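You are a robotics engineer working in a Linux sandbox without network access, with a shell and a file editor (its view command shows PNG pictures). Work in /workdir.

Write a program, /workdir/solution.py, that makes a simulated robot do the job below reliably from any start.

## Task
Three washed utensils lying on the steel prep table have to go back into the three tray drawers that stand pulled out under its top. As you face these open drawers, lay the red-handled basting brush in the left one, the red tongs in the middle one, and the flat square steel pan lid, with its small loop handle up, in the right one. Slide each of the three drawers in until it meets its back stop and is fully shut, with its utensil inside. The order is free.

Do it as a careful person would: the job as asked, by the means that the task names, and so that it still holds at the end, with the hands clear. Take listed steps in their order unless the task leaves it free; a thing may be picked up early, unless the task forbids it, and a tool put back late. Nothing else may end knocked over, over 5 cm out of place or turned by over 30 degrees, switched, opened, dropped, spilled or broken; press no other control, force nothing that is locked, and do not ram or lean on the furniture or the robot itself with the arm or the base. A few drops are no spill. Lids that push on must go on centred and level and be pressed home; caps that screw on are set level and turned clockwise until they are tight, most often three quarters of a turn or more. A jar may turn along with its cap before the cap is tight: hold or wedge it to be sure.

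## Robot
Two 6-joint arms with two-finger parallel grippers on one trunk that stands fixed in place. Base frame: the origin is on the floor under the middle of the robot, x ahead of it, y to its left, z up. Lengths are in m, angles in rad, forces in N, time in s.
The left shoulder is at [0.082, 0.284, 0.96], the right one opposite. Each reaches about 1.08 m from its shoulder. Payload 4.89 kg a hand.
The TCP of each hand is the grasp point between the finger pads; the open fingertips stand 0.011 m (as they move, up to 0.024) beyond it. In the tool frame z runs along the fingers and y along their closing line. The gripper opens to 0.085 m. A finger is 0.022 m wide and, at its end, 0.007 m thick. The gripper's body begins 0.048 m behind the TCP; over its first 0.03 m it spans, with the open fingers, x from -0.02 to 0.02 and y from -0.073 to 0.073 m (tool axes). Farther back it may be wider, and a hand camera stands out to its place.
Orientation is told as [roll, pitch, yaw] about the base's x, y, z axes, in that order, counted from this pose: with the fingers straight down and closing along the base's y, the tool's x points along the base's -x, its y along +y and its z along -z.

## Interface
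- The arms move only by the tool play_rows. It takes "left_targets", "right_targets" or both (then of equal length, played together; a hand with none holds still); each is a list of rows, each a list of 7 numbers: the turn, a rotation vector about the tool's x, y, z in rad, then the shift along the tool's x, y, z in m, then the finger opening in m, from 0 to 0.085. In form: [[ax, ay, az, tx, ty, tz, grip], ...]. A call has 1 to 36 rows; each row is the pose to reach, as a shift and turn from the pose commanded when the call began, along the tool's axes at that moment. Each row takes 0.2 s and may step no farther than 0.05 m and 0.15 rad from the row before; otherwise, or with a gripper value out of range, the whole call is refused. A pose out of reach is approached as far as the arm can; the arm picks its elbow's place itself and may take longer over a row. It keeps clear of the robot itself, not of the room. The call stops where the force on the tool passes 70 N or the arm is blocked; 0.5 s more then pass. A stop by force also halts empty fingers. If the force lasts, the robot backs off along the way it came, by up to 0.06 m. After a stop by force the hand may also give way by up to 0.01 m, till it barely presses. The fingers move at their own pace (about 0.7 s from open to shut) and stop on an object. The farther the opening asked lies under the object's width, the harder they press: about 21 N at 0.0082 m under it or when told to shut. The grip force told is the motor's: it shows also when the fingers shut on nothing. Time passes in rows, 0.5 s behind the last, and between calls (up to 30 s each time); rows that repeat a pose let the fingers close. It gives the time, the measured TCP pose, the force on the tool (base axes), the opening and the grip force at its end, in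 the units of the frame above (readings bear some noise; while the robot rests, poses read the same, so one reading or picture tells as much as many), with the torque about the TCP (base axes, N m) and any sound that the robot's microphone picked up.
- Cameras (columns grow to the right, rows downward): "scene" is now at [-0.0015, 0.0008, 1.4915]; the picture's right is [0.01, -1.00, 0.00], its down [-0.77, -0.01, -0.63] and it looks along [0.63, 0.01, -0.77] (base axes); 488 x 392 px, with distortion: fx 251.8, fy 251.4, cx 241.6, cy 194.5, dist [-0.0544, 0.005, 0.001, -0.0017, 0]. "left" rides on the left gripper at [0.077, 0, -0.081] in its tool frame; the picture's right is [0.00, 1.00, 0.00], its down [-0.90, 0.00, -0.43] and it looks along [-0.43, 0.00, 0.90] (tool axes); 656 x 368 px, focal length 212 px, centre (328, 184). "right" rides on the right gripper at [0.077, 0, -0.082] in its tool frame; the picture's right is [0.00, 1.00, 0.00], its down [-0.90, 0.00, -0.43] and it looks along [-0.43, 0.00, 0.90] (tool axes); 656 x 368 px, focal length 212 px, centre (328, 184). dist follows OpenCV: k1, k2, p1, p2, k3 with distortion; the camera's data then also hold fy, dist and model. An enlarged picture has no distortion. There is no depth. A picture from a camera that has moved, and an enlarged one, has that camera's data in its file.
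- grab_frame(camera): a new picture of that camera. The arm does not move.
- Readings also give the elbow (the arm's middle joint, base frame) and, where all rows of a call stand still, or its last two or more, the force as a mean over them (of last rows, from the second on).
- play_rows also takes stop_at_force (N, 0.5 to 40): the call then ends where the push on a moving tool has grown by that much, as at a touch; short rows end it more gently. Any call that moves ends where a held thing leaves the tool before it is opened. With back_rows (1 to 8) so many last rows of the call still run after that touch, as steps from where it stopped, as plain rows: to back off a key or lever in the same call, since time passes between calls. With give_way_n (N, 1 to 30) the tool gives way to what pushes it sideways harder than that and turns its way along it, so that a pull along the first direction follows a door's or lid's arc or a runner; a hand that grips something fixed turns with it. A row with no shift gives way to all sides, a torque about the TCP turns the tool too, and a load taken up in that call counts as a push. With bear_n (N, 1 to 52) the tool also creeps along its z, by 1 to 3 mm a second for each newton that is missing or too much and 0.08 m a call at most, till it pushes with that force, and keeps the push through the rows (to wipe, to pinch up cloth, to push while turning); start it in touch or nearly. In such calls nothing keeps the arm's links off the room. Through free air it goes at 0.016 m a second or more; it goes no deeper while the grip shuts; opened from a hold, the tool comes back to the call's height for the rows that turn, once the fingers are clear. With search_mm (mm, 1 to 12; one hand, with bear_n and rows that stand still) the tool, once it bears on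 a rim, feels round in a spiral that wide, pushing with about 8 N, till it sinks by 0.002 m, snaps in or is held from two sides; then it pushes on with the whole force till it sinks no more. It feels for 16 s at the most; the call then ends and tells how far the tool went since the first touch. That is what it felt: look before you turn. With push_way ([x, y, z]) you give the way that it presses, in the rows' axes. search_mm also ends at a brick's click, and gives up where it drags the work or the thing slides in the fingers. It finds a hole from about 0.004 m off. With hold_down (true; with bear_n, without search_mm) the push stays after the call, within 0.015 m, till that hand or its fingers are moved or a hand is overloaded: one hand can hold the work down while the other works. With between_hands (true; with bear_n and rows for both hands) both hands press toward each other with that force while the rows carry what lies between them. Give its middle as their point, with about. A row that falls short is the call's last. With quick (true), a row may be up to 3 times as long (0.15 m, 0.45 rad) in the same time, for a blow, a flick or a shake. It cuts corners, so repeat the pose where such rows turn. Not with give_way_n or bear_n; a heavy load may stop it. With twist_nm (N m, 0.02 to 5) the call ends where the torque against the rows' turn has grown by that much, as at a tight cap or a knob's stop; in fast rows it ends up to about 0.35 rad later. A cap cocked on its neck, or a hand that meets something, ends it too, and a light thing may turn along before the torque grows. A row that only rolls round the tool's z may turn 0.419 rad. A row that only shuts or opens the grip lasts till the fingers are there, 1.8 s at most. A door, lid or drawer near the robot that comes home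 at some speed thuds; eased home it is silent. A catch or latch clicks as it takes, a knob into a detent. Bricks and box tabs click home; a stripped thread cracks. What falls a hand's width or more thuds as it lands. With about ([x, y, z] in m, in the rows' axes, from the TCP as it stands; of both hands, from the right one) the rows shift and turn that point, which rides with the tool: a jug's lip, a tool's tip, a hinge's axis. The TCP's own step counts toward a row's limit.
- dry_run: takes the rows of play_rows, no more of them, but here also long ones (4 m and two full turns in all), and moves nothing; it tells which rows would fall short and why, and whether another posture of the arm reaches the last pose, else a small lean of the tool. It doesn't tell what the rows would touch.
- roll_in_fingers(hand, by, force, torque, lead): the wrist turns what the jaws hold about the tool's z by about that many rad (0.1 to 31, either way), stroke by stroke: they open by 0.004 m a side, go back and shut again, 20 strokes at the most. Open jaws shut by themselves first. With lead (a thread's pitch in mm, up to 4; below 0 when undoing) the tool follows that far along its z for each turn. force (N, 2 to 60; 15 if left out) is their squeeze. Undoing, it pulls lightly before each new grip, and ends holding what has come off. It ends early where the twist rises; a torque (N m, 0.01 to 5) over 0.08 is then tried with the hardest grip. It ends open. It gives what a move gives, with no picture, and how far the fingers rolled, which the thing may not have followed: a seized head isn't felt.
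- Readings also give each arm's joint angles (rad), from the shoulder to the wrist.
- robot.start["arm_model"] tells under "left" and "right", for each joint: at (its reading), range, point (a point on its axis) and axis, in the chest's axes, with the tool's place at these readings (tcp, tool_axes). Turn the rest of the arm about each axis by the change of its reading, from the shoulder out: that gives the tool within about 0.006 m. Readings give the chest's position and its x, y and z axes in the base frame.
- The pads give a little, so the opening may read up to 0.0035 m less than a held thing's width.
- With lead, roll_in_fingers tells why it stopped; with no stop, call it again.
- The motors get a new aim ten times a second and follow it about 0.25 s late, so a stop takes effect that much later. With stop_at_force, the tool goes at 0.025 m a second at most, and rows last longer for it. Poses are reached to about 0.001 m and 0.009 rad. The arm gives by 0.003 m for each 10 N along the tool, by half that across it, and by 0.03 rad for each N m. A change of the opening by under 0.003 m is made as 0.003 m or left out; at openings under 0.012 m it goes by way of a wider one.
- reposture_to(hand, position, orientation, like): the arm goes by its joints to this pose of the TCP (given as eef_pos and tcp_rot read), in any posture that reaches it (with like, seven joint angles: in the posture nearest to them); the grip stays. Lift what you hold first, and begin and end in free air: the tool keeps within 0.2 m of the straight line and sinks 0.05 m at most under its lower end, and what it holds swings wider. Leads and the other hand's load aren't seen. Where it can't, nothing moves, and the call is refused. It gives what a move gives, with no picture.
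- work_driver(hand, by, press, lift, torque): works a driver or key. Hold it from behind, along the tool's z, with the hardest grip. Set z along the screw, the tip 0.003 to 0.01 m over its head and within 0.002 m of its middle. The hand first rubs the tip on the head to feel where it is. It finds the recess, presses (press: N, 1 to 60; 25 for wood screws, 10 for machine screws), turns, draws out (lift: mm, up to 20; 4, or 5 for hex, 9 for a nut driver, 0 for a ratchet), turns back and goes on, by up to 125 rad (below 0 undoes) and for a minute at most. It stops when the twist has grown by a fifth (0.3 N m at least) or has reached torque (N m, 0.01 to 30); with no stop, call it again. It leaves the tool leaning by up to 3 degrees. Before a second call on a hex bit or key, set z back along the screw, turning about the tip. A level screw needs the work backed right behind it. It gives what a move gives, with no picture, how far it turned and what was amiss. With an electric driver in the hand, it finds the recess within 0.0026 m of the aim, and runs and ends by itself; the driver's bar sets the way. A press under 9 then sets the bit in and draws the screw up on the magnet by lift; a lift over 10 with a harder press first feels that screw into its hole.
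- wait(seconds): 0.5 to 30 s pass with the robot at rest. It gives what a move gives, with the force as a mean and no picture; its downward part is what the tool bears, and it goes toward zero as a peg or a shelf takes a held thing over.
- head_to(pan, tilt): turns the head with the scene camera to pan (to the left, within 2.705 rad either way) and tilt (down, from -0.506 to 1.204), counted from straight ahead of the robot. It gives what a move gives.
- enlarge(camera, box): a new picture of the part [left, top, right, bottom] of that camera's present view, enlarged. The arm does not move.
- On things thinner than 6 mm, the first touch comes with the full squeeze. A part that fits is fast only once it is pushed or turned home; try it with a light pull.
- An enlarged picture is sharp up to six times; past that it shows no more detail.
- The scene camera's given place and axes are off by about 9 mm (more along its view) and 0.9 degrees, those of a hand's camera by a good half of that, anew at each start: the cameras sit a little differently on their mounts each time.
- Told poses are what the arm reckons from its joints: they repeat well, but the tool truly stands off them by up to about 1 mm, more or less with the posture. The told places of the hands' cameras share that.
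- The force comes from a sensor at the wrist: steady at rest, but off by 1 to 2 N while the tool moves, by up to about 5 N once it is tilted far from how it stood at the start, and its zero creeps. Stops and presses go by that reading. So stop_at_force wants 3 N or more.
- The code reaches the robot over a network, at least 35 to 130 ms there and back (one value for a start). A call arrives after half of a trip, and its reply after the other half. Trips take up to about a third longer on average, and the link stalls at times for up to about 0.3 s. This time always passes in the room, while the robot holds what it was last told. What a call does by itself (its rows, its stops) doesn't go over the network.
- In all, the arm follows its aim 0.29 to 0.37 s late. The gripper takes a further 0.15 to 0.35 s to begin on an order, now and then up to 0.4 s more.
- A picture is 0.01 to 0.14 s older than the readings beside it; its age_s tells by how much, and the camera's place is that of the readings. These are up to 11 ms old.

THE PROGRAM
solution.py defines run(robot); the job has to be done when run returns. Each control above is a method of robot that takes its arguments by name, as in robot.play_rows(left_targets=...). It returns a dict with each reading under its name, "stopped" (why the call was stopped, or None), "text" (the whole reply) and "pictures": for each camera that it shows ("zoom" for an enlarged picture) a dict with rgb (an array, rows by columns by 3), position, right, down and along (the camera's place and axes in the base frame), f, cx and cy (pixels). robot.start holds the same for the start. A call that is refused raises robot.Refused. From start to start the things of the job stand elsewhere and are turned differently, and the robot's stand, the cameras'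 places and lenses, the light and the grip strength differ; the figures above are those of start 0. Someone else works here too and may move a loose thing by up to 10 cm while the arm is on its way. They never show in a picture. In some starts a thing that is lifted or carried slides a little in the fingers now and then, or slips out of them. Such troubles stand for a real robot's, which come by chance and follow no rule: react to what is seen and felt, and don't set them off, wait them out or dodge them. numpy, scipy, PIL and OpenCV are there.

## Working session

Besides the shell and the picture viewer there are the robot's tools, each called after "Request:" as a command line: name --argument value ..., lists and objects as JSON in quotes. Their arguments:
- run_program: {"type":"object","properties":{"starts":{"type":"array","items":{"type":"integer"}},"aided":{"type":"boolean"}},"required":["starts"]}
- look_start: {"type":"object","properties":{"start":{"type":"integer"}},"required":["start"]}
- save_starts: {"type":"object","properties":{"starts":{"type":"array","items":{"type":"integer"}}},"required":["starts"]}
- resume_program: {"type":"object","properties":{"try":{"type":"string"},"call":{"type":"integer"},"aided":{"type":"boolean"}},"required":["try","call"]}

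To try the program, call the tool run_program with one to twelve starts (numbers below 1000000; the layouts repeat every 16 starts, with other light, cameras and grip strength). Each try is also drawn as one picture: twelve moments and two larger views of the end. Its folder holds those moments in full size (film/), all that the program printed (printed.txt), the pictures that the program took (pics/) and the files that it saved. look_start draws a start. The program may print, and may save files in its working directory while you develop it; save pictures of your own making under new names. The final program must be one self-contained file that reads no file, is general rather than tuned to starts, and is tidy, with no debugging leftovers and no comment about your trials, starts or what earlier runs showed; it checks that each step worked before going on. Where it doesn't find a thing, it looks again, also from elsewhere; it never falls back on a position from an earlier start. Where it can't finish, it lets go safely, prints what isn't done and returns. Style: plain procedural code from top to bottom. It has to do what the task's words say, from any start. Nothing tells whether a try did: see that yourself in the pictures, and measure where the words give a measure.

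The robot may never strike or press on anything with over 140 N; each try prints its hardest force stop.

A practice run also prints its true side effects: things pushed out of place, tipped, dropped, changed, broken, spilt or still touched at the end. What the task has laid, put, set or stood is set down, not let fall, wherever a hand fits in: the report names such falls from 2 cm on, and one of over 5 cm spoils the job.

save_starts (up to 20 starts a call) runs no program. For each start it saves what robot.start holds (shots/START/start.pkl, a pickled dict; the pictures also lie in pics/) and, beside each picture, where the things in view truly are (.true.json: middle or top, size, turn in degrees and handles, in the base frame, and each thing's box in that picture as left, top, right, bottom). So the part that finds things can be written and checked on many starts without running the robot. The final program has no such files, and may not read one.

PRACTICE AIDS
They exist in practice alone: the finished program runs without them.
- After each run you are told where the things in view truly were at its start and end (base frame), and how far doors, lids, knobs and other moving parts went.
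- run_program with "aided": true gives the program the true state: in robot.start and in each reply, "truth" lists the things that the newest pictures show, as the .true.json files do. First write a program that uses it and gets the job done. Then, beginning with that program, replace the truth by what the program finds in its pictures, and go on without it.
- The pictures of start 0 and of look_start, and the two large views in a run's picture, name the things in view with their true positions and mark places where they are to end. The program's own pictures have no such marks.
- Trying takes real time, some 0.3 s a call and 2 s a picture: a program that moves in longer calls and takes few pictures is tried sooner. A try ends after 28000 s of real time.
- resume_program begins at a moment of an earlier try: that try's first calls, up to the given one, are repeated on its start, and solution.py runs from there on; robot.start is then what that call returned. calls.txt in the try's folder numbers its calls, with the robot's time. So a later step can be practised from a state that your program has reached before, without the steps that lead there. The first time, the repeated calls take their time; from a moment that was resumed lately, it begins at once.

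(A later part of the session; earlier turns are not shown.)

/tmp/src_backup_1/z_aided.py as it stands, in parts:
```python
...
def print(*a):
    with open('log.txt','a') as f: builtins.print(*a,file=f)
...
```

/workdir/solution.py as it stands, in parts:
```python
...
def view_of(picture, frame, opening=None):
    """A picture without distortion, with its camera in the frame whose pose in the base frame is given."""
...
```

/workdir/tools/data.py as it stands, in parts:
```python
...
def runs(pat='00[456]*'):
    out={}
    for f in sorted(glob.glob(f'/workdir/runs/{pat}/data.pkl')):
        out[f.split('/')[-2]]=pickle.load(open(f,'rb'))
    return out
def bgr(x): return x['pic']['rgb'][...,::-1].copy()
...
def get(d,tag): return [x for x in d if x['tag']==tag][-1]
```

```bash
cd /workdir; cat tools/tsee.py tools/data.py tools/dev.py tools/build.py tools/ttable.py; ls runs
```

```text
import sys,time;sys.path.insert(0,'/workdir')
from data import *
from solution import *
import multiprocessing as mp
R=runs();F=pickle.load(open('/workdir/views/frames.pkl','rb'))
def one(k):
    d=R[k];out=[]
    for x in d:
        t=x['tag'].split('_')
        if t[0] not in('zoomL','zoomR','pre','near','check'): continue
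        head=x['cam']=='scene'
        v=view_of(x['pic'],F[k][0] if head else np.r_[x['table'][:2],0,0,0,0],None if head else x['grip'])
        z=TRAY_Z if t[0]=='check' else TOP_Z
        m={'zoomL':.5,'zoomR':-.5}.get(t[0]) or v['eye'][1]
        area=(-0.3,0.15,m-.3,m+.3) if t[0]=='check' else (-0.1,0.42,m-.35,m+.35)
        t0=time.time();ch=chart_of(v,z+0.015,area)
        for n in THINGS:
            al=(lambda p:(p[:,0]>-0.25)&(p[:,0]<0.05)) if t[0]=='check' else (lambda p:(p[:,0]>0)&(p[:,0]<0.33)&(p[:,1]<TABLE_LEFT))
            pose,q=search(ch,n,z,al);tr=x['places'].get(n)
            target=(t[-1]==n) or (t[0]=='zoomL' and n!='lid') or (t[0]=='zoomR' and n=='lid')
            e=None
            if pose is not None and tr is not None and abs(tr[2]-z)<0.01:
                dy=wrap(pose[3]-tr[3]) if n!='lid' else wrap(2*(pose[3]-tr[3]))/2
                e=np.r_[((pose[:3]-tr[:3])@turn_z(tr[3]))[:2]*1000,np.degrees(dy)]
            out.append((k,x['tag'],n,target,q,e,pose,time.time()-t0))
    return out
if __name__=='__main__':
    cv2.setNumThreads(1)
    with mp.Pool(2) as P: O=sum(P.map(one,list(R)),[])
    pickle.dump(O,open('/workdir/views/see.pkl','wb'))
    np.set_printoptions(precision=2,suppress=True,linewidth=200)
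    good=lambda o:o[5] is not None and np.hypot(*o[5][:2])<25 and abs(o[5][2])<12
    for n in THINGS:
        for t in('zoom','pre','near','check'):
            L=[o for o in O if o[2]==n and o[1].startswith(t) and o[3]];G=[o for o in L if good(o)];E=np.array([o[5] for o in G])
            print(n,t,'%d/%d'%(len(G),len(L)),'q',np.sort([o[4] for o in G])[[0,1,len(G)//2]],'mean',E.mean(0),'sd',E.std(0),'max',np.abs(E).max(0))
            for o in L:
                if not good(o): print('   MISS',o[0],o[1],'%.2f'%o[4],o[5],o[6])
        W=sorted([o for o in O if o[2]==n and not good(o) and not o[3]],key=lambda o:-o[4])[:6]
        for o in W: print('   false',o[0],o[1],'%.2f'%o[4],o[5],o[6][:4])
    print('time',np.mean([o[7] for o in O if o[2]=='lid']))
import pickle,glob,numpy as np
def runs(pat='00[456]*'):
    out={}
    for f in sorted(glob.glob(f'/workdir/runs/{pat}/data.pkl')):
        out[f.split('/')[-2]]=pickle.load(open(f,'rb'))
    return out
def bgr(x): return x['pic']['rgb'][...,::-1].copy()
import cv2,dev
def local(x,name,z,xr=(-0.14,0.18),yr=(-0.06,0.06),res=0.0004):
    pl=x['places'][name];c,s=np.cos(pl[3]),np.sin(pl[3])
    X,Y=np.meshgrid(np.arange(xr[0],xr[1],res),np.arange(yr[1],yr[0],-res))
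    P=np.stack([x['table'][0]+pl[0]+c*X-s*Y,x['table'][1]+pl[1]+s*X+c*Y,np.full_like(X,pl[2]+z)],-1)
    uv=dev.proj(x['pic'],P).astype(np.float32)
    im=cv2.remap(bgr(x),uv[...,0],uv[...,1],cv2.INTER_CUBIC)
    for a in np.arange(np.ceil(xr[0]/.02)*.02,xr[1],.02):
        k=int(round((a-xr[0])/res));im[::5,k:k+1]=(0,255,0);cv2.putText(im,'%d'%round(a*1000),(k-12,10),0,.35,(0,255,255),1)
    for a in np.arange(np.ceil(yr[0]/.02)*.02,yr[1],.02):
        k=int(round((yr[1]-a)/res));im[k:k+1,::5]=(0,255,0)
    return im
def get(d,tag): return [x for x in d if x['tag']==tag][-1]
import json,cv2,numpy as np,glob,pickle
from mont import mont
def load(f):
    f=f[:-4] if f.endswith('.png') else f
    p=json.load(open(f+'.json'))
    for k in ('position','right','down','along','dist'):
        if k in p: p[k]=np.array(p[k],float)
    p['rgb']=cv2.imread(f+'.png')[...,::-1].copy()
    return p
def proj(p,P):
    d=np.asarray(P,float)-p['position']
    z=d@p['along'];x=d@p['right']/z;y=d@p['down']/z
    if 'dist' in p:
        k1,k2,p1,p2,k3=p['dist'];r=x*x+y*y;g=1+r*(k1+r*(k2+r*k3))
        x,y=x*g+2*p1*x*y+p2*(r+2*x*x),y*g+p1*(r+2*y*y)+2*p2*x*y
    return np.stack([p['cx']+p['f']*x,p['cy']+p.get('fy',p['f'])*y],-1)
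def ray(p,uv):
    K=np.array([[p['f'],0,p['cx']],[0,p.get('fy',p['f']),p['cy']],[0,0,1.]])
    x,y=cv2.undistortPoints(np.array([[uv]],float),K,p.get('dist',np.zeros(5)))[0,0]
    d=p['right']*x+p['down']*y+p['along'];return d/np.linalg.norm(d)
def onz(p,uv,z):
    d=ray(p,uv);return p['position']+d*(z-p['position'][2])/d[2]
def onx(p,uv,x):
    d=ray(p,uv);return p['position']+d*(x-p['position'][0])/d[0]
def tri(obs):
    A=np.zeros((3,3));b=np.zeros(3)
    for p,uv in obs:
        d=ray(p,uv);M=np.eye(3)-np.outer(d,d);A+=M;b+=M@p['position']
    return np.linalg.solve(A,b)
def ortho(p,xr,yr,z,res=0.0005,grid=0.02):
    xs=np.arange(xr[1],xr[0],-res);ys=np.arange(yr[1],yr[0],-res)
    X,Y=np.meshgrid(xs,ys,indexing='ij')
    uv=proj(p,np.stack([X,Y,np.full_like(X,z)],-1)).astype(np.float32)
    im=cv2.remap(p['rgb'][...,::-1],uv[...,0],uv[...,1],cv2.INTER_CUBIC).copy()
    if grid:
        for x in np.arange(np.ceil(xr[0]/grid)*grid,xr[1],grid):
            r=int(round((xr[1]-x)/res));im[r:r+1,::4]=(0,255,0);cv2.putText(im,'%.2f'%x,(0,r-2),0,0.35,(0,255,255),1)
        for y in np.arange(np.ceil(yr[0]/grid)*grid,yr[1],grid):
            c=int(round((yr[1]-y)/res));im[::4,c:c+1]=(0,255,0);cv2.putText(im,'%.2f'%y,(c-14,10),0,0.35,(0,255,255),1)
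    return im
import sys,glob
parts=sorted(glob.glob('/workdir/src/[a-y]_*.py'))+sys.argv[1:]
open('/workdir/solution.py','w').write('\n'.join(open(p).read().rstrip('\n')+'\n\n' for p in parts).rstrip('\n')+'\n')
import sys,time;sys.path.insert(0,'/workdir')
from data import *
import solution as S
np.set_printoptions(precision=1,suppress=True,linewidth=200)
R=runs(sys.argv[1] if len(sys.argv)>1 else '00[456]*');F={}
for k,d in R.items():
    t0=time.time();f,q=S.table_in_head_picture(d[0]['pic']);t1=time.time()
    g=f[:3]+S.Rotation.from_euler('ZXY',f[3:]).apply([0,0,S.UNDER_Z])
    tb,q2=S.table_in_hand_pictures([x['pic'] for x in d if x['tag']=='survey'],[g[0],g[1],f[3]])
    T=d[0]['table'];F[k]=(f,tb)
    print('%-12s'%k,'head',(g-[T[0],T[1],.84])*1000,np.degrees(f[3:]),'%.2f %.1fs'%(q,t1-t0),'hands',(tb-T)*[1000,1000,57.3],'%.2f %.1fs'%(q2,time.time()-t1))
pickle.dump(F,open('/workdir/views/frames.pkl','wb'))
002_start13
003_start13
004_start0
005_start14
005_start15
005_start2
005_start4
005_start7
005_start8
006_start1
006_start10
006_start11
006_start12
006_start13
006_start3
006_start5
006_start6
006_start9
007_start4
008_start4
```

View /workdir/start0/pics/000_scene.png

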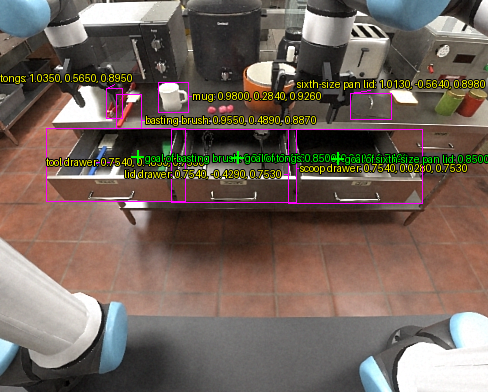

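```bash
cd /workdir/tools; cat > /tmp/p.py <<'E'
import sys;sys.path.insert(0,'/workdir/tools')
from data import *
np.set_printoptions(precision=3,suppress=True,linewidth=200)
for k,d in runs().items():
    x=d[0];print(k,x['table'],{n:np.round([p[0],p[1],np.degrees(p[3])],2).tolist() for n,p in x['places'].items()})
E
python /tmp/p.py; cat /workdir/runs/005_start7/log.txt | head -80; tail -30 /workdir/runs/005_start7/printed.txt
```

```text
004_start0 [0.88  0.029 0.   ] {'brush': [-0.1, 0.4, 10.0], 'tongs': [-0.1, -0.02, -1.0]}
005_start14 [ 0.88  -0.072  0.   ] {'brush': [-0.1, 0.4, 10.0], 'tongs': [-0.06, -0.02, 178.0]}
005_start15 [ 0.98  -0.072  0.   ] {'brush': [-0.08, 0.42, 0.0], 'tongs': [-0.06, 0.02, -7.0]}
005_start2 [ 0.83  -0.221  0.   ] {'brush': [-0.08, 0.42, 0.0], 'tongs': [-0.08, 0.02, 159.0]}
005_start4 [0.93  0.078 0.   ] {'brush': [-0.1, 0.4, 10.0], 'tongs': [-0.08, -0.02, -2.0]}
005_start7 [ 0.93  -0.022  0.   ] {'brush': [-0.07, 0.42, -180.0], 'tongs': [-0.1, 0.0, -1.0]}
005_start8 [ 0.73  -0.021  0.   ] {'brush': [-0.1, 0.4, 10.0], 'tongs': [-0.1, -0.02, 20.0]}
006_start1 [ 0.83  -0.022  0.   ] {'brush': [-0.09, 0.4, -180.0], 'tongs': [-0.08, 0.02, 0.0]}
006_start10 [ 0.83  -0.022  0.   ] {'brush': [-0.09, 0.4, -180.0], 'tongs': [-0.1, 0.04, -21.0]}
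006_start11 [ 0.88  -0.072  0.   ] {'brush': [-0.1, 0.4, 10.0], 'tongs': [-0.1, -0.02, 10.0]}
006_start12 [0.83  0.079 0.   ] {'brush': [-0.08, 0.42, 0.0], 'tongs': [-0.07, 0.0, -160.0]}
006_start13 [0.73  0.079 0.   ] {'brush': [-0.1, 0.4, 10.0], 'tongs': [-0.1, -0.02, 20.0]}
006_start3 [ 0.88  -0.071  0.   ] {'brush': [-0.1, 0.4, 10.0], 'tongs': [-0.05, -0.02, 179.0]}
006_start5 [ 0.88  -0.072  0.   ] {'brush': [-0.08, 0.42, 0.0], 'tongs': [-0.1, -0.02, 9.0]}
006_start6 [0.88  0.028 0.   ] {'brush': [-0.1, 0.39, 10.0], 'tongs': [-0.07, 0.0, -160.0]}
006_start9 [ 0.88  -0.072  0.   ] {'brush': [-0.09, 0.4, 180.0], 'tongs': [-0.1, 0.04, -21.0]}
 11.0 survey         [-0.146 0.458 1.160|   0   0   0] w0.0852 f0 [-0.1  0.1  0. ] True  
 14.0 survey         [-0.146 -0.456 1.161|   0  -0  -0] w0.0852 f0 [ 0.3  0.7 -0.2] True  
== brush [0.145 0.398 0.88  3.072]
 17.3 pre            [0.067 0.403 1.012|  -4  -0  30] w0.0852 f0 [-0.1 -0.2  0.3] True  
 18.8 near           [0.108 0.401 0.943|  -4  -0  30] w0.0416 f0 [ 0.  -0.1  0.8] True  
MOVED at near [0.145 0.398 0.88  3.072] [0.134 0.451 0.88  3.037]
 23.9 pre            [0.069 0.458 1.018|  -6  -0  25] w0.0852 f0 [-0.2 -0.3  0.4] True  
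MOVED at pre [0.134 0.451 0.88  3.037] [0.133 0.459 0.88  3.037]
 26.1 pre            [0.068 0.465 1.018|  -6  -0  25] w0.0852 f0 [-0.1 -0.3  0.2] True  
 27.8 near           [0.102 0.462 0.945|  -6   0  25] w0.0424 f0 [-0.3 -0.1  0.7] True  
 30.3 down           [0.118 0.461 0.908|  -6   0  25] w0.0424 f0 [-0.3 -0.4  0.2] True  
 32.1 shut           [0.118 0.462 0.908|  -6  -0  25] w0.0180 f37 [-0.2 -0.2  0.6] None  
 33.4 lift           [0.118 0.461 0.929|  -6  -0  25] w0.0180 f36 [ 0.1 -0.1 -1.1] True  
[0.133 0.459 0.901 3.037] {'brush': 0, 'tongs': 0, 'lid': 0}
 40.8 over           [-0.120 0.455 0.918| -50   0  17] w0.0180 f37 [-0.4  0.2 -0.7] True  
[-0.112  0.446  0.871  2.269] {'brush': 8, 'tongs': 0, 'lid': 0}
 46.1 gate           [-0.120 0.457 0.806| -50   0  17] w0.0180 f37 [-0.5  0.2 -0.4] True  
 49.4 above          [-0.080 0.418 0.806|   0  -0  17] w0.0180 f37 [-0.5 -0.4 -0.7] True  
[-0.067  0.418  0.762 -3.142] {'brush': 6, 'tongs': 0, 'lid': 0}
 53.6 set 0.0019     [-0.079 0.417 0.750|   0  -0  18] w0.0180 f37 [0.7 0.  0.6] False stopped in row 17 (left hand): the force on the tool changed by as much as was asked; the commanded pose now lies on the row's line, as far along as t 
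[-0.066  0.417  0.719 -3.142] {'brush': 0, 'tongs': 0, 'lid': 0}
 55.4 open           [-0.080 0.417 0.749|   0  -0  17] w0.0424 f0 [ 0.   0.  -0.2] None  
 59.2 out            [-0.120 0.457 0.919| -50   0  17] w0.0424 f0 [-0.2  0.4  0.2] True  
 61.4 check          [-0.075 0.416 0.991|  -0   0  -0] w0.0852 f0 [ 0.  -0.2  0.1] True  
IN [-0.067  0.417  0.719 -3.142] {'brush': 0, 'tongs': 0, 'lid': 0}
== tongs [0.141 0.585 0.88  0.541]
 70.4 pre            [0.074 0.545 1.006|-149   0 -35] w0.0852 f0 [ 1.  -1.3  0. ] True  
 72.0 near           [0.113 0.568 0.942|-149   0 -35] w0.0644 f0 [ 0.7 -1.  -0.4] True  
 74.5 down           [0.133 0.580 0.909|-149   0 -35] w0.0644 f0 [ 0.6 -0.7  0. ] True  
 77.6 shut           [0.133 0.580 0.909|-149   0 -35] w0.0124 f34 [ 1.5 -1.  -0.2] None  
 78.9 lift           [0.133 0.580 0.929|-149   0 -35] w0.0124 f33 [ 0.9 -1.  -1.5] True  
[0.147 0.573 0.9   0.419] {'brush': 0, 'tongs': 0, 'lid': 0}
 96.0 over           [-0.150 -0.061 0.919|-120   0 -27] w0.0124 f33 [ 1.5 -0.7 -1.5] True  
[-0.136 -0.062  0.867  0.925] {'brush': 0, 'tongs': 8, 'lid': 0}
101.5 gate           [-0.149 -0.060 0.804|-120   0 -27] w0.0124 f34 [ 0.9 -1.1 -1.7] True  
105.2 above          [-0.101 0.001 0.804|-180   0 -27] w0.0124 f33 [ 0.2 -0.1 -1. ] True  
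[-0.097 -0.013  0.74  -0.122] {'brush': 0, 'tongs': 12, 'lid': 0}
109.2 set 0.0024     [-0.100 -0.000 0.751|-180   0 -28] w0.0124 f33 [ 0.5 -0.2  2.2] False stopped in row 16 (left hand): the force on the tool changed by as much as was asked; the commanded pose now lies on the row's line, as far along as t 
[-0.097 -0.014  0.719 -0.122] {'brush': 0, 'tongs': 0, 'lid': 0}
111.3 open           [-0.100 0.000 0.750|-180   0 -27] w0.0640 f0 [ 0.1 -0.4 -0.2] None  
115.5 out            [-0.150 -0.060 0.920|-120   0 -27] w0.0640 f0 [ 1.4 -0.9 -0.3] True  
122.3 check          [-0.118 0.000 0.991|   0   0   5] w0.0852 f0 [-0.3 -0.2  0.2] True  
IN [-0.096  0.001  0.719 -0.017] {'brush': 0, 'tongs': 0, 'lid': 0}
== lid [ 0.111 -0.542  0.88   0.925]
129.9 pre            [0.057 -0.530 1.033|  53 -22  10] w0.0852 f0 [-1.3  1.8 -0.9] True  
132.1 near           [0.089 -0.537 0.961|  53 -23  10] w0.0356 f0 [-1.6  1.7 -1.2] True  
134.7 down           [0.106 -0.541 0.924|  53 -22  10] w0.0356 f0 [-1.6  1.5 -0.6] True  
136.5 shut           [0.106 -0.541 0.924|  53 -22  10] w0.0080 f37 [-2.   1.6 -0.5] None  
137.8 lift           [0.105 -0.541 0.944|  53 -22  10] w0.0080 f36 [-1.2  1.  -2.5] True  
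[ 0.111 -0.543  0.9    0.925] {'brush': 0, 'tongs': 0, 'lid': 0}
145.6 over           [-0.120 -0.456 0.935|  90 -22  10] w0.0080 f37 [-1.3  1.  -1.4] True  
[-0.114 -0.454  0.89   1.553] {'brush': 0, 'tongs': 0, 'lid': 0}
151.5 gate           [-0.120 -0.456 0.807|  90 -22  10] w0.0080 f37 [-1.1  0.4 -1.1] True  
152.4 above          [-0.121 -0.457 0.807|  90 -23  10] w0.0080 f37 [-1.4  0.5 -1.6] True  
[-0.114 -0.455  0.762  1.553] {'brush': 0, 'tongs': 0, 'lid': 1}
155.8 set -0.0001    [-0.119 -0.457 0.763|  90 -23  10] w0.0080 f37 [-1.4  0.8  0.5] False stopped in row 13 (right hand): the force on the tool changed by as much as was asked; the commanded pose now lies on the row's line, as far along as  
[-0.113 -0.455  0.719  1.553] {'brush': 0, 'tongs': 0, 'lid': 0}
157.8 open           [-0.119 -0.457 0.763|  90 -23  10] w0.0356 f0 [-1.   0.7  0.1] None  
160.8 out            [-0.119 -0.457 0.934|  90 -22  10] w0.0356 f0 [-1.1  0.6 -0.7] True  
164.3 check          [-0.115 -0.457 0.992|   0   0  -0] w0.0848 f0 [-0.2  0.  -0.5] True  
IN [-0.113 -0.455  0.719  1.553] {'brush': 0, 'tongs': 0, 'lid': 0}
172.6 pre push right [-0.320 -0.458 0.885|   0  -0  45] w0.0000 f29 [-2.9  1.7 -1.3] True  
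174.5 front          [-0.320 -0.457 0.804|   0   0  45] w0.0000 f29 [-2.8  2.  -1.2] True  
177.6 push           [-0.243 -0.457 0.802|  -0   0  48] w0.0000 f29 [-18.2   0.7  -1. ] True  
181.5 push           [-0.128 -0.457 0.798|  -0   0  57] w0.0000 f27 [-18.5   0.4  -1.8] True  
185.3 push           [-0.018 -0.457 0.797|  -0   0  60] w0.0000 f27 [-19.1  -2.2  -2. ] True  
186.4 creep          [-0.016 -0.457 0.797|  -0   0  60] w0.0000 f27 [-19.2  -1.9  -2. ] None  
187.5 creep          [-0.014 -0.457 0.797|  -0   0  60] w0.0000 f27 [-18.9  -1.9  -1.8] None  
188.6 creep          [-0.012 -0.457 0.797|  -0   0  60] w0.0000 f27 [-19.   -1.7  -1.8] None  
189.7 creep          [-0.011 -0.457 0.797|  -0   0  60] w0.0000 f27 [-19.1  -1.7  -2.1] None  
190.8 creep          [-0.008 -0.457 0.797|  -0   0  60] w0.0000 f27 [-18.7  -1.6  -2.1] None  
191.8 creep          [-0.006 -0.457 0.797|  -0   0  60] w0.0000 f27 [-19.   -1.6  -1.9] None  
192.9 creep          [-0.005 -0.457 0.797|  -0   0  60] w0.0000 f27 [-18.7  -2.   -2.2] None  
194.0 creep          [-0.004 -0.457 0.797|  -0   0  60] w0.0000 f26 [-23.1  -1.6  -2.4] None  
195.1 creep          [-0.004 -0.457 0.797|  -0   0  60] w0.0000 f27 [-29.6  -1.8  -2.3] None  
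196.2 creep          [-0.004 -0.457 0.797|  -0   0  60] w0.0000 f27 [-35.9  -1.3  -2.3] None  
197.9 back           [-0.073 -0.457 0.799|   0   0  60] w0.0000 f29 [-4.4  2.3 -2. ] True  
207.8 pre push left  [-0.321 0.458 0.885|   0   0  45] w0.0000 f30 [ 0.  -0.7  0.3] True  
209.7 front          [-0.321 0.457 0.804|   0  -0  45] w0.0000 f30 [ 0.1 -0.1  0.5] True  
212.8 push           [-0.241 0.457 0.802|   0   0  48] w0.0000 f27 [-8.5 -0.1 -0.3] True  
```

View /workdir/runs/005_start7/film.png

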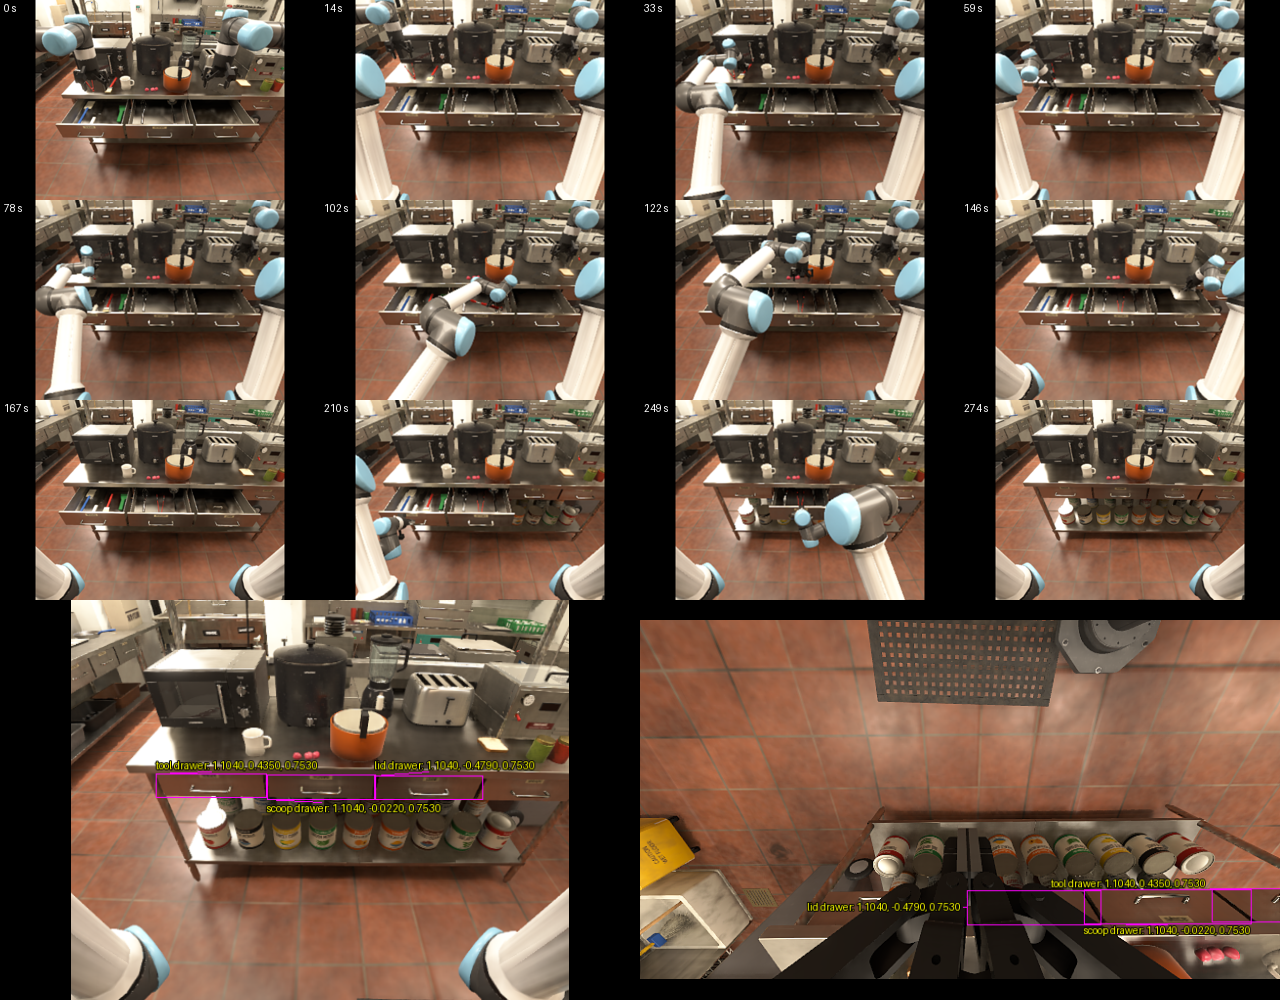

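```bash
cd /workdir/tools; cat > /tmp/p.py <<'E'
import sys;sys.path.insert(0,'/workdir/tools')
from data import *
np.set_printoptions(precision=3,suppress=True,linewidth=200)
for k,d in runs().items():
    P={};[P.update(x['places']) for x in d[1:3]]
    print('%-12s'%k,d[0]['table'],{n:np.round([p[0],p[1],np.degrees(p[3])],2).tolist() for n,p in P.items()})
d=runs('007*')
for k,dd in d.items(): print(k,[x['tag'] for x in dd])
E
python /tmp/p.py; cat /workdir/runs/005_start4/log.txt | cut -c1-260 | head -40; cat /workdir/runs/005_start4/calls.txt | head -40
```

```text
004_start0   [0.88  0.029 0.   ] {'brush': [0.07, 0.46, 0.0], 'tongs': [0.13, 0.52, 0.0], 'lid': [0.13, -0.59, 170.0]}
005_start14  [ 0.88  -0.072  0.   ] {'brush': [0.02, 0.48, 88.0], 'tongs': [0.16, 0.65, -122.0], 'lid': [0.15, -0.4, -64.0]}
005_start15  [ 0.98  -0.072  0.   ] {'brush': [0.07, 0.46, 0.0], 'tongs': [0.13, 0.53, 5.0], 'lid': [0.12, -0.52, -118.0]}
005_start2   [ 0.83  -0.221  0.   ] {'brush': [0.07, 0.34, -9.0], 'tongs': [0.18, 0.55, -164.0], 'lid': [0.09, -0.49, 176.0]}
005_start4   [0.93  0.078 0.   ] {'brush': [0.07, 0.38, 3.0], 'tongs': [0.1, 0.53, 18.0], 'lid': [0.14, -0.52, -92.0]}
005_start7   [ 0.93  -0.022  0.   ] {'brush': [0.14, 0.4, 176.0], 'tongs': [0.14, 0.59, 31.0], 'lid': [0.11, -0.54, 53.0]}
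005_start8   [ 0.73  -0.021  0.   ] {'brush': [0.08, 0.46, 0.0], 'tongs': [0.1, 0.6, -20.0], 'lid': [0.08, -0.49, -80.0]}
006_start1   [ 0.83  -0.022  0.   ] {'brush': [0.13, 0.4, 162.0], 'tongs': [0.13, 0.52, 0.0], 'lid': [0.12, -0.55, 24.0]}
006_start10  [ 0.83  -0.022  0.   ] {'brush': [0.11, 0.43, 165.0], 'tongs': [0.15, 0.65, 162.0], 'lid': [0.15, -0.59, 27.0]}
006_start11  [ 0.88  -0.072  0.   ] {'brush': [0.07, 0.4, 6.0], 'tongs': [0.1, 0.62, -42.0], 'lid': [0.14, -0.4, 96.0]}
006_start12  [0.83  0.079 0.   ] {'brush': [0.1, 0.38, -9.0], 'tongs': [0.19, 0.56, -151.0], 'lid': [0.12, -0.4, 82.0]}
006_start13  [0.73  0.079 0.   ] {'brush': [0.08, 0.42, 11.0], 'tongs': [0.14, 0.52, 0.0], 'lid': [0.11, -0.57, -10.0]}
006_start3   [ 0.88  -0.071  0.   ] {'brush': [0.1, 0.44, -21.0], 'tongs': [0.17, 0.65, -138.0], 'lid': [0.15, -0.39, -66.0]}
006_start5   [ 0.88  -0.072  0.   ] {'brush': [0.07, 0.41, -5.0], 'tongs': [0.13, 0.52, 0.0], 'lid': [0.12, -0.46, 52.0]}
006_start6   [0.88  0.028 0.   ] {'brush': [0.07, 0.46, 0.0], 'tongs': [0.18, 0.61, -150.0], 'lid': [0.1, -0.56, -108.0]}
006_start9   [ 0.88  -0.072  0.   ] {'brush': [0.1, 0.41, 158.0], 'tongs': [0.1, 0.62, -150.0], 'lid': [0.11, -0.57, 106.0]}
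 10.9 survey         [-0.147 0.457 1.160|  -0   0  -0] w0.0852 f0 [ 0.3  0.3 -0.5] True  
 15.1 survey         [-0.148 -0.456 1.162|   0   0   0] w0.0852 f0 [-0.3  0.2 -0.1] True  
== brush [0.073 0.376 0.88  0.052]
 18.0 pre            [0.033 0.374 1.027|   3  -0  10] w0.0852 f0 [ 0.5  0.4 -0.1] True  
 19.9 near           [0.047 0.376 0.947|   3  -0  10] w0.0423 f0 [0.3 0.3 0.3] True  
 22.4 down           [0.054 0.375 0.907|   3   0  10] w0.0423 f0 [0.8 0.5 0.2] True  
 24.6 shut           [0.054 0.375 0.907|   3   0  10] w0.0180 f32 [0.3 0.3 0.6] None  
 26.0 lift           [0.054 0.375 0.928|   3  -0  10] w0.0180 f31 [ 0.5  0.5 -1.7] True  
[0.073 0.375 0.899 0.052] {'brush': 1, 'tongs': 0, 'lid': 0}
 31.3 over           [-0.140 0.371 0.922|  30  -0  10] w0.0000 f24 [ 0.2  0.2 -0.1] False stopped in row 23 (left hand): the held thing left the tool; the commanded pose is now the measured one ['heard: thud']
[-0.124  0.372  0.719  0.349] {'brush': 0, 'tongs': 0, 'lid': 0}
LOST? low a turn about the tool's z of: [3.316, -2.618]
chest position: [0.0001, -0.0001, 0.9602]
chest axes: [[1.0, 0.0, 0.0], [0.0, 1.0, 0.0], [0.0, 0.0, 1.0]]
head pan, tilt: [0.0, 0.721]
heard: thud
stopped in row 23 (left hand): the held thing left the tool; the commanded pose is now the measured one
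== brush [0.073 0.376 0.88  0.052]
{'brush': array([-0.124,  0.372,  0.719,  0.349]), 'tongs': array([0.099, 0.533, 0.88 , 0.314]), 'lid': array([ 0.141, -0.525,  0.88 , -1.606])} {'brush': 0, 'tongs': 0, 'lid': 0}
 42.7 pre            [-0.121 0.373 0.864|  20   0   0] w0.0848 f0 [ 0.2  0.3 -0.3] True  
 45.1 near           [-0.119 0.373 0.786|  20   0   0] w0.0420 f0 [ 0.1  0.  -0.1] True  
 47.7 down           [-0.119 0.374 0.745|  20  -0  -0] w0.0420 f0 [0.  0.3 0.1] True  
 49.7 shut           [-0.120 0.374 0.745|  20  -0  -0] w0.0180 f32 [-0.1  0.1 -0.1] None  
 51.1 lift           [-0.120 0.374 0.765|  20   0  -0] w0.0180 f32 [ 0.   0.  -1.8] True  
[-0.124  0.372  0.729  0.349] {'brush': 3, 'tongs': 0, 'lid': 0}
 54.6 over           [-0.135 0.397 0.917|  40  -0   0] w0.0180 f32 [ 0.5  0.  -2. ] True  
[-0.139  0.394  0.881  0.698] {'brush': 3, 'tongs': 0, 'lid': 0}
 60.9 gate           [-0.135 0.397 0.787|  40  -0  -0] w0.0180 f32 [ 0.   0.3 -1.3] True  
 63.2 above          [-0.100 0.396 0.786|  10   0   0] w0.0180 f32 [-0.2  0.3 -1.5] True  
[-0.105  0.395  0.749  0.175] {'brush': 3, 'tongs': 0, 'lid': 0}
 66.4 set 0.0039     [-0.100 0.397 0.749|  10   0   1] w0.0180 f32 [ 0.1  0.2 -1.2] False stopped in row 12 (left hand): the force on the tool changed by as much as was asked; the commanded pose now lies on the row's line, as far along as t 
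[-0.104  0.396  0.719  0.175] {'brush': 1, 'tongs': 0, 'lid': 0}
 68.3 open           [-0.101 0.398 0.750|  10   0  -0] w0.0423 f0 [ 0.3  0.2 -0.2] None  
 71.8 out            [-0.135 0.397 0.917|  40  -0  -0] w0.0423 f0 [ 0.1  0.4 -0.9] True  
 73.8 check          [-0.095 0.397 0.991|   0   0  -0] w0.0852 f0 [ 0.3  0.  -0.8] True  
IN [-0.104  0.396  0.719  0.175] {'brush': 0, 'tongs': 0, 'lid': 0}
== tongs [0.099 0.533 0.88  0.314]
 76.7 pre            [0.044 0.515 1.018|  18  -0  25] w0.0852 f0 [ 1.2  0.  -0.1] True  
 78.6 near           [0.077 0.525 0.947|  18  -0  25] w0.0644 f0 [1.  0.7 0.5] True  
 81.2 down           [0.093 0.531 0.909|  18   0  25] w0.0644 f0 [0.9 0.1 0.5] True  
1 3.0 s play_rows
2 6.7 s play_rows
3 7.9 s head_to
4 8.0 s grab_frame
5 8.1 s enlarge
6 8.2 s enlarge
7 10.9 s play_rows
8 11.0 s grab_frame
9 15.1 s play_rows
10 15.2 s grab_frame
11 18.0 s play_rows
12 18.1 s grab_frame
13 19.9 s play_rows
14 20.0 s grab_frame
15 22.4 s play_rows
16 24.6 s play_rows
17 26.0 s play_rows
18 26.1 s grab_frame
19 31.3 s play_rows
20 31.4 s grab_frame
21 31.5 s grab_frame
22 32.7 s play_rows
23 35.1 s play_rows
24 38.2 s play_rows
25 38.3 s grab_frame
26 42.7 s play_rows
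27 42.8 s grab_frame
28 45.1 s play_rows
29 45.2 s grab_frame
30 47.7 s play_rows
31 49.7 s play_rows
32 51.1 s play_rows
33 51.2 s grab_frame
34 54.6 s play_rows
35 54.7 s grab_frame
36 60.9 s play_rows
37 63.2 s play_rows
38 63.3 s grab_frame
39 66.4 s play_rows
40 66.5 s grab_frame
```

```bash
cd /workdir/tools; cat tmount.py; cat /workdir/runs/005_start4/pics/*left*.json | head -c 1200; ls /workdir/runs/005_start4/pics | head -40; python - <<'E'
import sys;sys.path.insert(0,'/workdir/tools')
from data import *
d=runs('005_start4')['005_start4']
for x in d[:6]: print(x['tag'],x['pic']['rgb'].shape,{k:v for k,v in x['pic'].items() if k!='rgb'})
print(d[3]['reading'])
E
```

```text
import sys,time;sys.path.insert(0,'/workdir')
from data import *
import solution as S
from solution import *
np.set_printoptions(precision=1,suppress=True,linewidth=200)
R=runs();F=pickle.load(open('/workdir/views/frames.pkl','rb'));A=[]
for k,d in R.items():
    T=d[0]['table'];g=F[k][1];out='%-12s'%k
    for x in [x for x in d if x['tag']=='survey']:
        ch=chart_of(view_of(x['pic'],np.zeros(6),OPEN),UNDER_Z,(g[0]-.45,g[0]+.3,g[1]-1,g[1]+.9),0.0015)
        piv=np.array([-0.1,DRAWER_Y[x['cam']],0.83]);E=TABLE_EDGES-[*piv,0];E=E[np.abs(E[:,1])<0.33]
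        pose=np.r_[piv+[g[0],g[1],0],g[2],0,0]
        for sg,st,h in ((3,1,0),(1.5,0.5,2)):
            lv=softened(ch,sg)
            pose,q=climb(lambda p:edge_match(lv,E,p),pose,np.array([.003,.003,.003,.006,0,0])*st,h)
        dl=(pose[:3]-piv-[T[0],T[1],0])*1000
        A.append(np.r_[dl,np.degrees(pose[3:4])])
        out+=' | %s %s q%.2f'%(dl,np.degrees(pose[3:4]),q)
    print(out)
A=np.array(A);np.set_printoptions(precision=2)
for h in (0,1): print(A[h::2].mean(0),A[h::2].std(0))
M=(A[0::2]+A[1::2])/2;print(M.mean(0),M.std(0),np.abs(M).max(0))
{"position": [0.4151, 0.2705, 1.2078], "right": [-0.0003, 1.0, 0.0023], "down": [0.9022, -0.0006, 0.4312], "along": [0.4312, 0.0022, -0.9022], "f": 211.6, "cx": 328.0, "cy": 184.0, "age_s": 0.038}{"position": [0.7078, 0.5349, 1.2392], "right": [0.0003, 1.0, 0.0027], "down": [0.9033, -0.0014, 0.429], "along": [0.429, 0.0023, -0.9033], "f": 211.6, "cx": 328.0, "cy": 184.0, "age_s": 0.04}{"position": [0.8749, 0.447, 1.0906], "right": [-0.0538, 0.9985, 0.0004], "down": [0.8135, 0.0436, 0.5799], "along": [0.5791, 0.0315, -0.8147], "f": 211.6, "cx": 328.0, "cy": 184.0, "age_s": 0.016}{"position": [0.8887, 0.4493, 1.0113], "right": [-0.0537, 0.9985, -0.0005], "down": [0.8138, 0.0441, 0.5795], "along": [0.5786, 0.0308, -0.815], "f": 211.6, "cx": 328.0, "cy": 184.0, "age_s": 0.036}{"position": [0.8957, 0.4482, 0.9925], "right": [-0.0537, 0.9986, -0.0002], "down": [0.8158, 0.044, 0.5767], "along": [0.5758, 0.0308, -0.8169], "f": 211.6, "cx": 328.0, "cy": 184.0, "age_s": 0.025}{"position": [0.7131, 0.4052, 0.9864], "right": [-0.4974, 0.8676, -0.0042], "down": [0.703, 0.4059, 0.5841], "along": [0.5084, 0.2875, -0.8117], "f": 211.6, "cx": 328.0, "cy": 184.0, "age_s": 0.036}{"position": [0.738, 000_left.json
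000_left.png
000_right.json
000_right.png
000_scene.json
000_scene.png
005_scene.json
005_scene.png
006_zoom.json
006_zoom.png
007_zoom.json
007_zoom.png
009_left.json
009_left.png
012_right.json
012_right.png
014_left.json
014_left.png
016_left.json
016_left.png
021_left.json
021_left.png
024_left.json
024_left.png
025_scene.json
025_scene.png
030_scene.json
030_scene.png
032_left.json
032_left.png
035_left.json
035_left.png
040_left.json
040_left.png
042_left.json
042_left.png
046_left.json
046_left.png
049_left.json
049_left.png
scene (392, 488, 3) {'position': array([0.0077, 0.    , 1.5059]), 'right': array([ 1.e-04, -1.e+00,  0.e+00]), 'down': array([-6.604e-01, -1.000e-04, -7.509e-01]), 'along': array([ 7.509e-01,  1.000e-04, -6.604e-01]), 'f': 265.6, 'cx': 241.6, 'cy': 194.5, 'fy': 265.1, 'dist': array([-0.0544,  0.005 ,  0.001 , -0.0017,  0.    ]), 'model': 'radial', 'age_s': 0.037}
zoomL (392, 488, 3) {'position': array([0.0077, 0.    , 1.5059]), 'right': array([ 1.e-04, -1.e+00,  0.e+00]), 'down': array([-6.604e-01, -1.000e-04, -7.509e-01]), 'along': array([ 7.509e-01,  1.000e-04, -6.604e-01]), 'f': 798.0, 'cx': 685.4, 'cy': 352.8, 'age_s': 0.048}
zoomR (392, 488, 3) {'position': array([0.0077, 0.    , 1.5059]), 'right': array([ 1.e-04, -1.e+00,  0.e+00]), 'down': array([-6.604e-01, -1.000e-04, -7.509e-01]), 'along': array([ 7.509e-01,  1.000e-04, -6.604e-01]), 'f': 889.3, 'cx': -112.1, 'cy': 379.7, 'age_s': 0.038}
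survey (368, 656, 3) {'position': array([0.7078, 0.5349, 1.2392]), 'right': array([3.0e-04, 1.0e+00, 2.7e-03]), 'down': array([ 0.9033, -0.0014,  0.429 ]), 'along': array([ 0.429 ,  0.0023, -0.9033]), 'f': 211.6, 'cx': 328.0, 'cy': 184.0, 'age_s': 0.04}
survey (368, 656, 3) {'position': array([ 0.7053, -0.3787,  1.2427]), 'right': array([-0.0056,  1.    ,  0.0049]), 'down': array([0.9009, 0.0029, 0.4339]), 'along': array([ 0.4339,  0.0068, -0.9009]), 'f': 211.6, 'cx': 328.0, 'cy': 184.0, 'age_s': 0.017}
pre_brush (368, 656, 3) {'position': array([0.8749, 0.447 , 1.0906]), 'right': array([-5.380e-02,  9.985e-01,  4.000e-04]), 'down': array([0.8135, 0.0436, 0.5799]), 'along': array([ 0.5791,  0.0315, -0.8147]), 'f': 211.6, 'cx': 328.0, 'cy': 184.0, 'age_s': 0.016}
{'stopped': None, 't': 10.9, 'left_eef_pos': [0.7834, 0.535, 1.16], 'left_tcp_rot': [0.002, 0.002, 0.0], 'left_contact_force': [0.3, 0.3, -0.5], 'left_ft_torque': [-0.07, 0.04, 0.01], 'left_gripper_width': 0.0852, 'left_finger_force': 0.0, 'left_joint angles': [-0.342, 0.597, 0.0, 0.742, 1.337, 1.573, -0.342], 'left_elbow': [0.287, 0.4931, 1.3121], 'right_eef_pos': [0.4202, -0.6802, 1.1498], 'right_tcp_rot': [-0.002, 0.0, -0.004], 'right_contact_force': [0.2, 0.3, -0.6], 'right_ft_torque': [-0.07, 0.03, 0.01], 'right_gripper_width': 0.0852, 'right_finger_force': 0.0, 'right_joint angles': [-0.932, -0.162, 0.0, 1.702, 1.541, 1.571, -0.929], 'right_elbow': [0.0252, -0.3611, 1.379], "left joints allow a turn about the tool's z of": [2.618, -3.316], 'chest position': [0.0002, -0.0002, 0.9602], 'chest axes': [[1.0, -0.0002, -0.0001], [0.0002, 1.0, 0.0001], [0.0001, -0.0001, 1.0]], 'head pan, tilt': [0.0, 0.721]}
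```

```bash
cd /workdir/tools; python - <<'E'
import sys;sys.path.insert(0,'/workdir/tools')
from data import *
R=runs()
ims=[]
for k in ['005_start4','006_start9','005_start2']:
    for t in ['pre_tongs','near_tongs']:
        ims.append(bgr(get(R[k],t)))
im=np.vstack([np.hstack(ims[i:i+2]) for i in (0,2,4)])
cv2.imwrite('/workdir/views/pn.png',im)
E
```

```text
(no output)
```

View /workdir/views/pn.png

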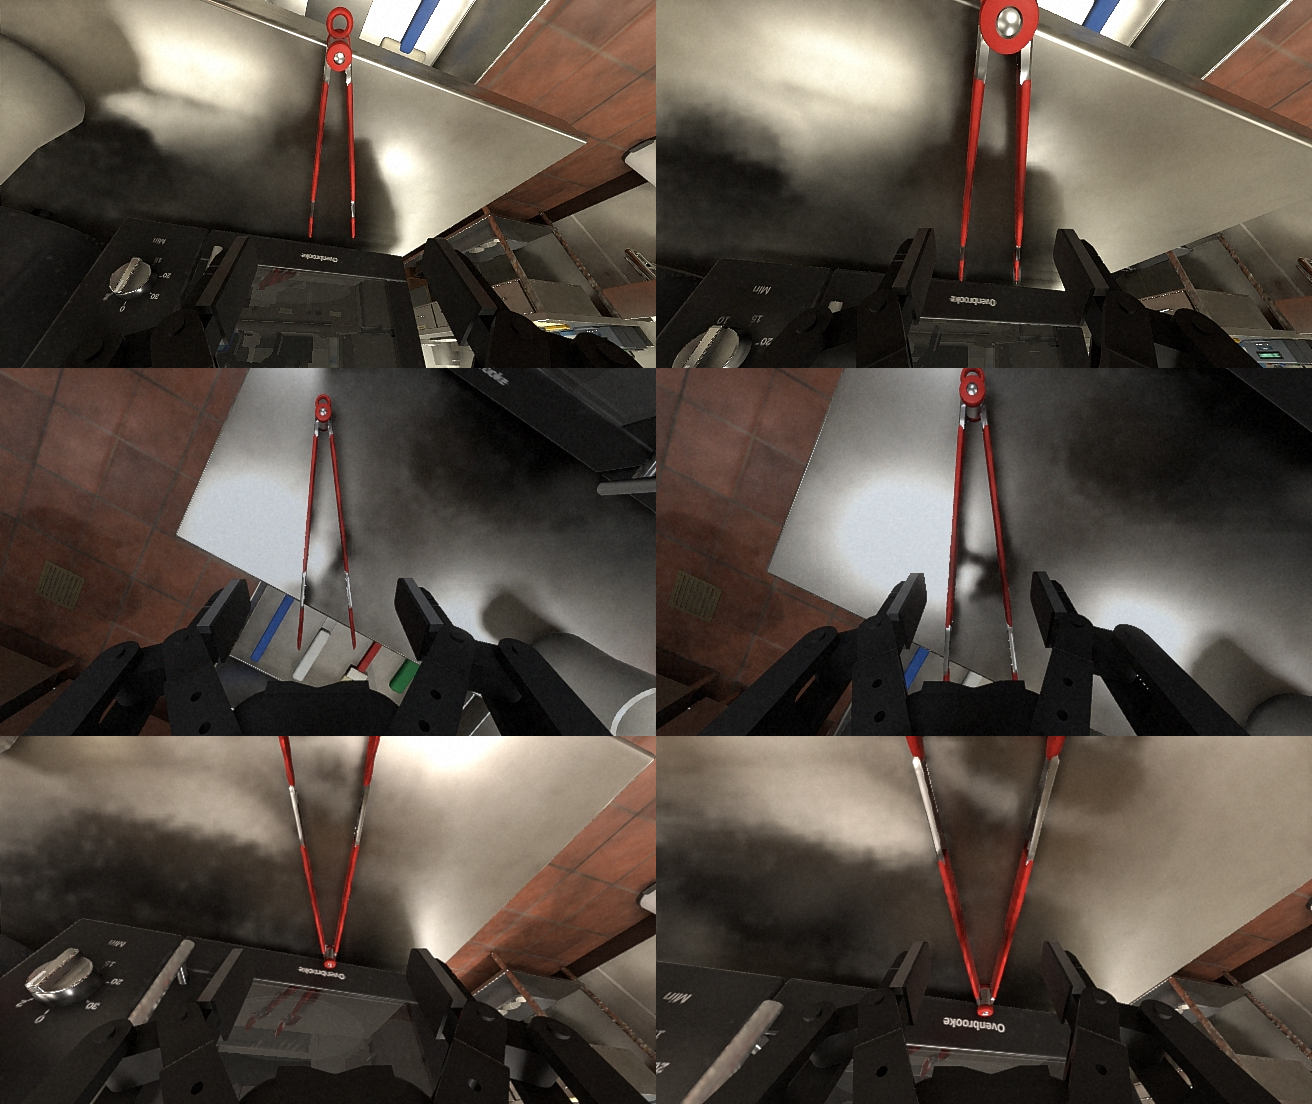

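```bash
cd /workdir/tools; cat > tfing.py <<'E'
import sys,time;sys.path.insert(0,'/workdir')
from data import *
from solution import *
np.set_printoptions(precision=1,suppress=True,linewidth=200)
R=runs()
def hframe(r,h): return np.r_[r[h+'_eef_pos'],Rotation.from_euler('xyz',r[h+'_tcp_rot']).as_euler('ZXY')]
ims=[]
for k in list(R)[:4]:
    for x in [x for x in R[k] if x['tag']=='survey']:
        v=view_of(x['pic'],hframe(x['reading'],x['cam']))
        im=cv2.resize((v['rgb'][...,::-1]**0.55*255).astype(np.uint8)[190:340,170:490],None,fx=2,fy=2,interpolation=cv2.INTER_CUBIC)
        for s in(1,-1):
            for a in(-.011,.011):
                for y in(.0425,.0495):
                    for z in(-.011,.0265):
                        p=v['projection']@(np.array([a,s*y,z])-v['eye']);p=(p[:2]/p[2]-[170,190]+.5)*2-.5
                        cv2.circle(im,tuple(np.rint(p).astype(int)),2,(0,255,0),-1)
        ims.append(im);print(v['eye']*1000)
cv2.imwrite('/workdir/views/fing.png',np.vstack([np.hstack(ims[i:i+2]) for i in range(0,8,2)]))
E
python tfing.py
```

```text
[-77.1  -0.6  79.7]
[-77.2   0.   80.9]
[-76.3  -0.1  79.6]
[-77.2   0.2  81. ]
[-77.4   1.   79.4]
[-76.9  -0.6  80.8]
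[-78.8  -0.3  78.9]
[-76.9   0.5  81.2]
```

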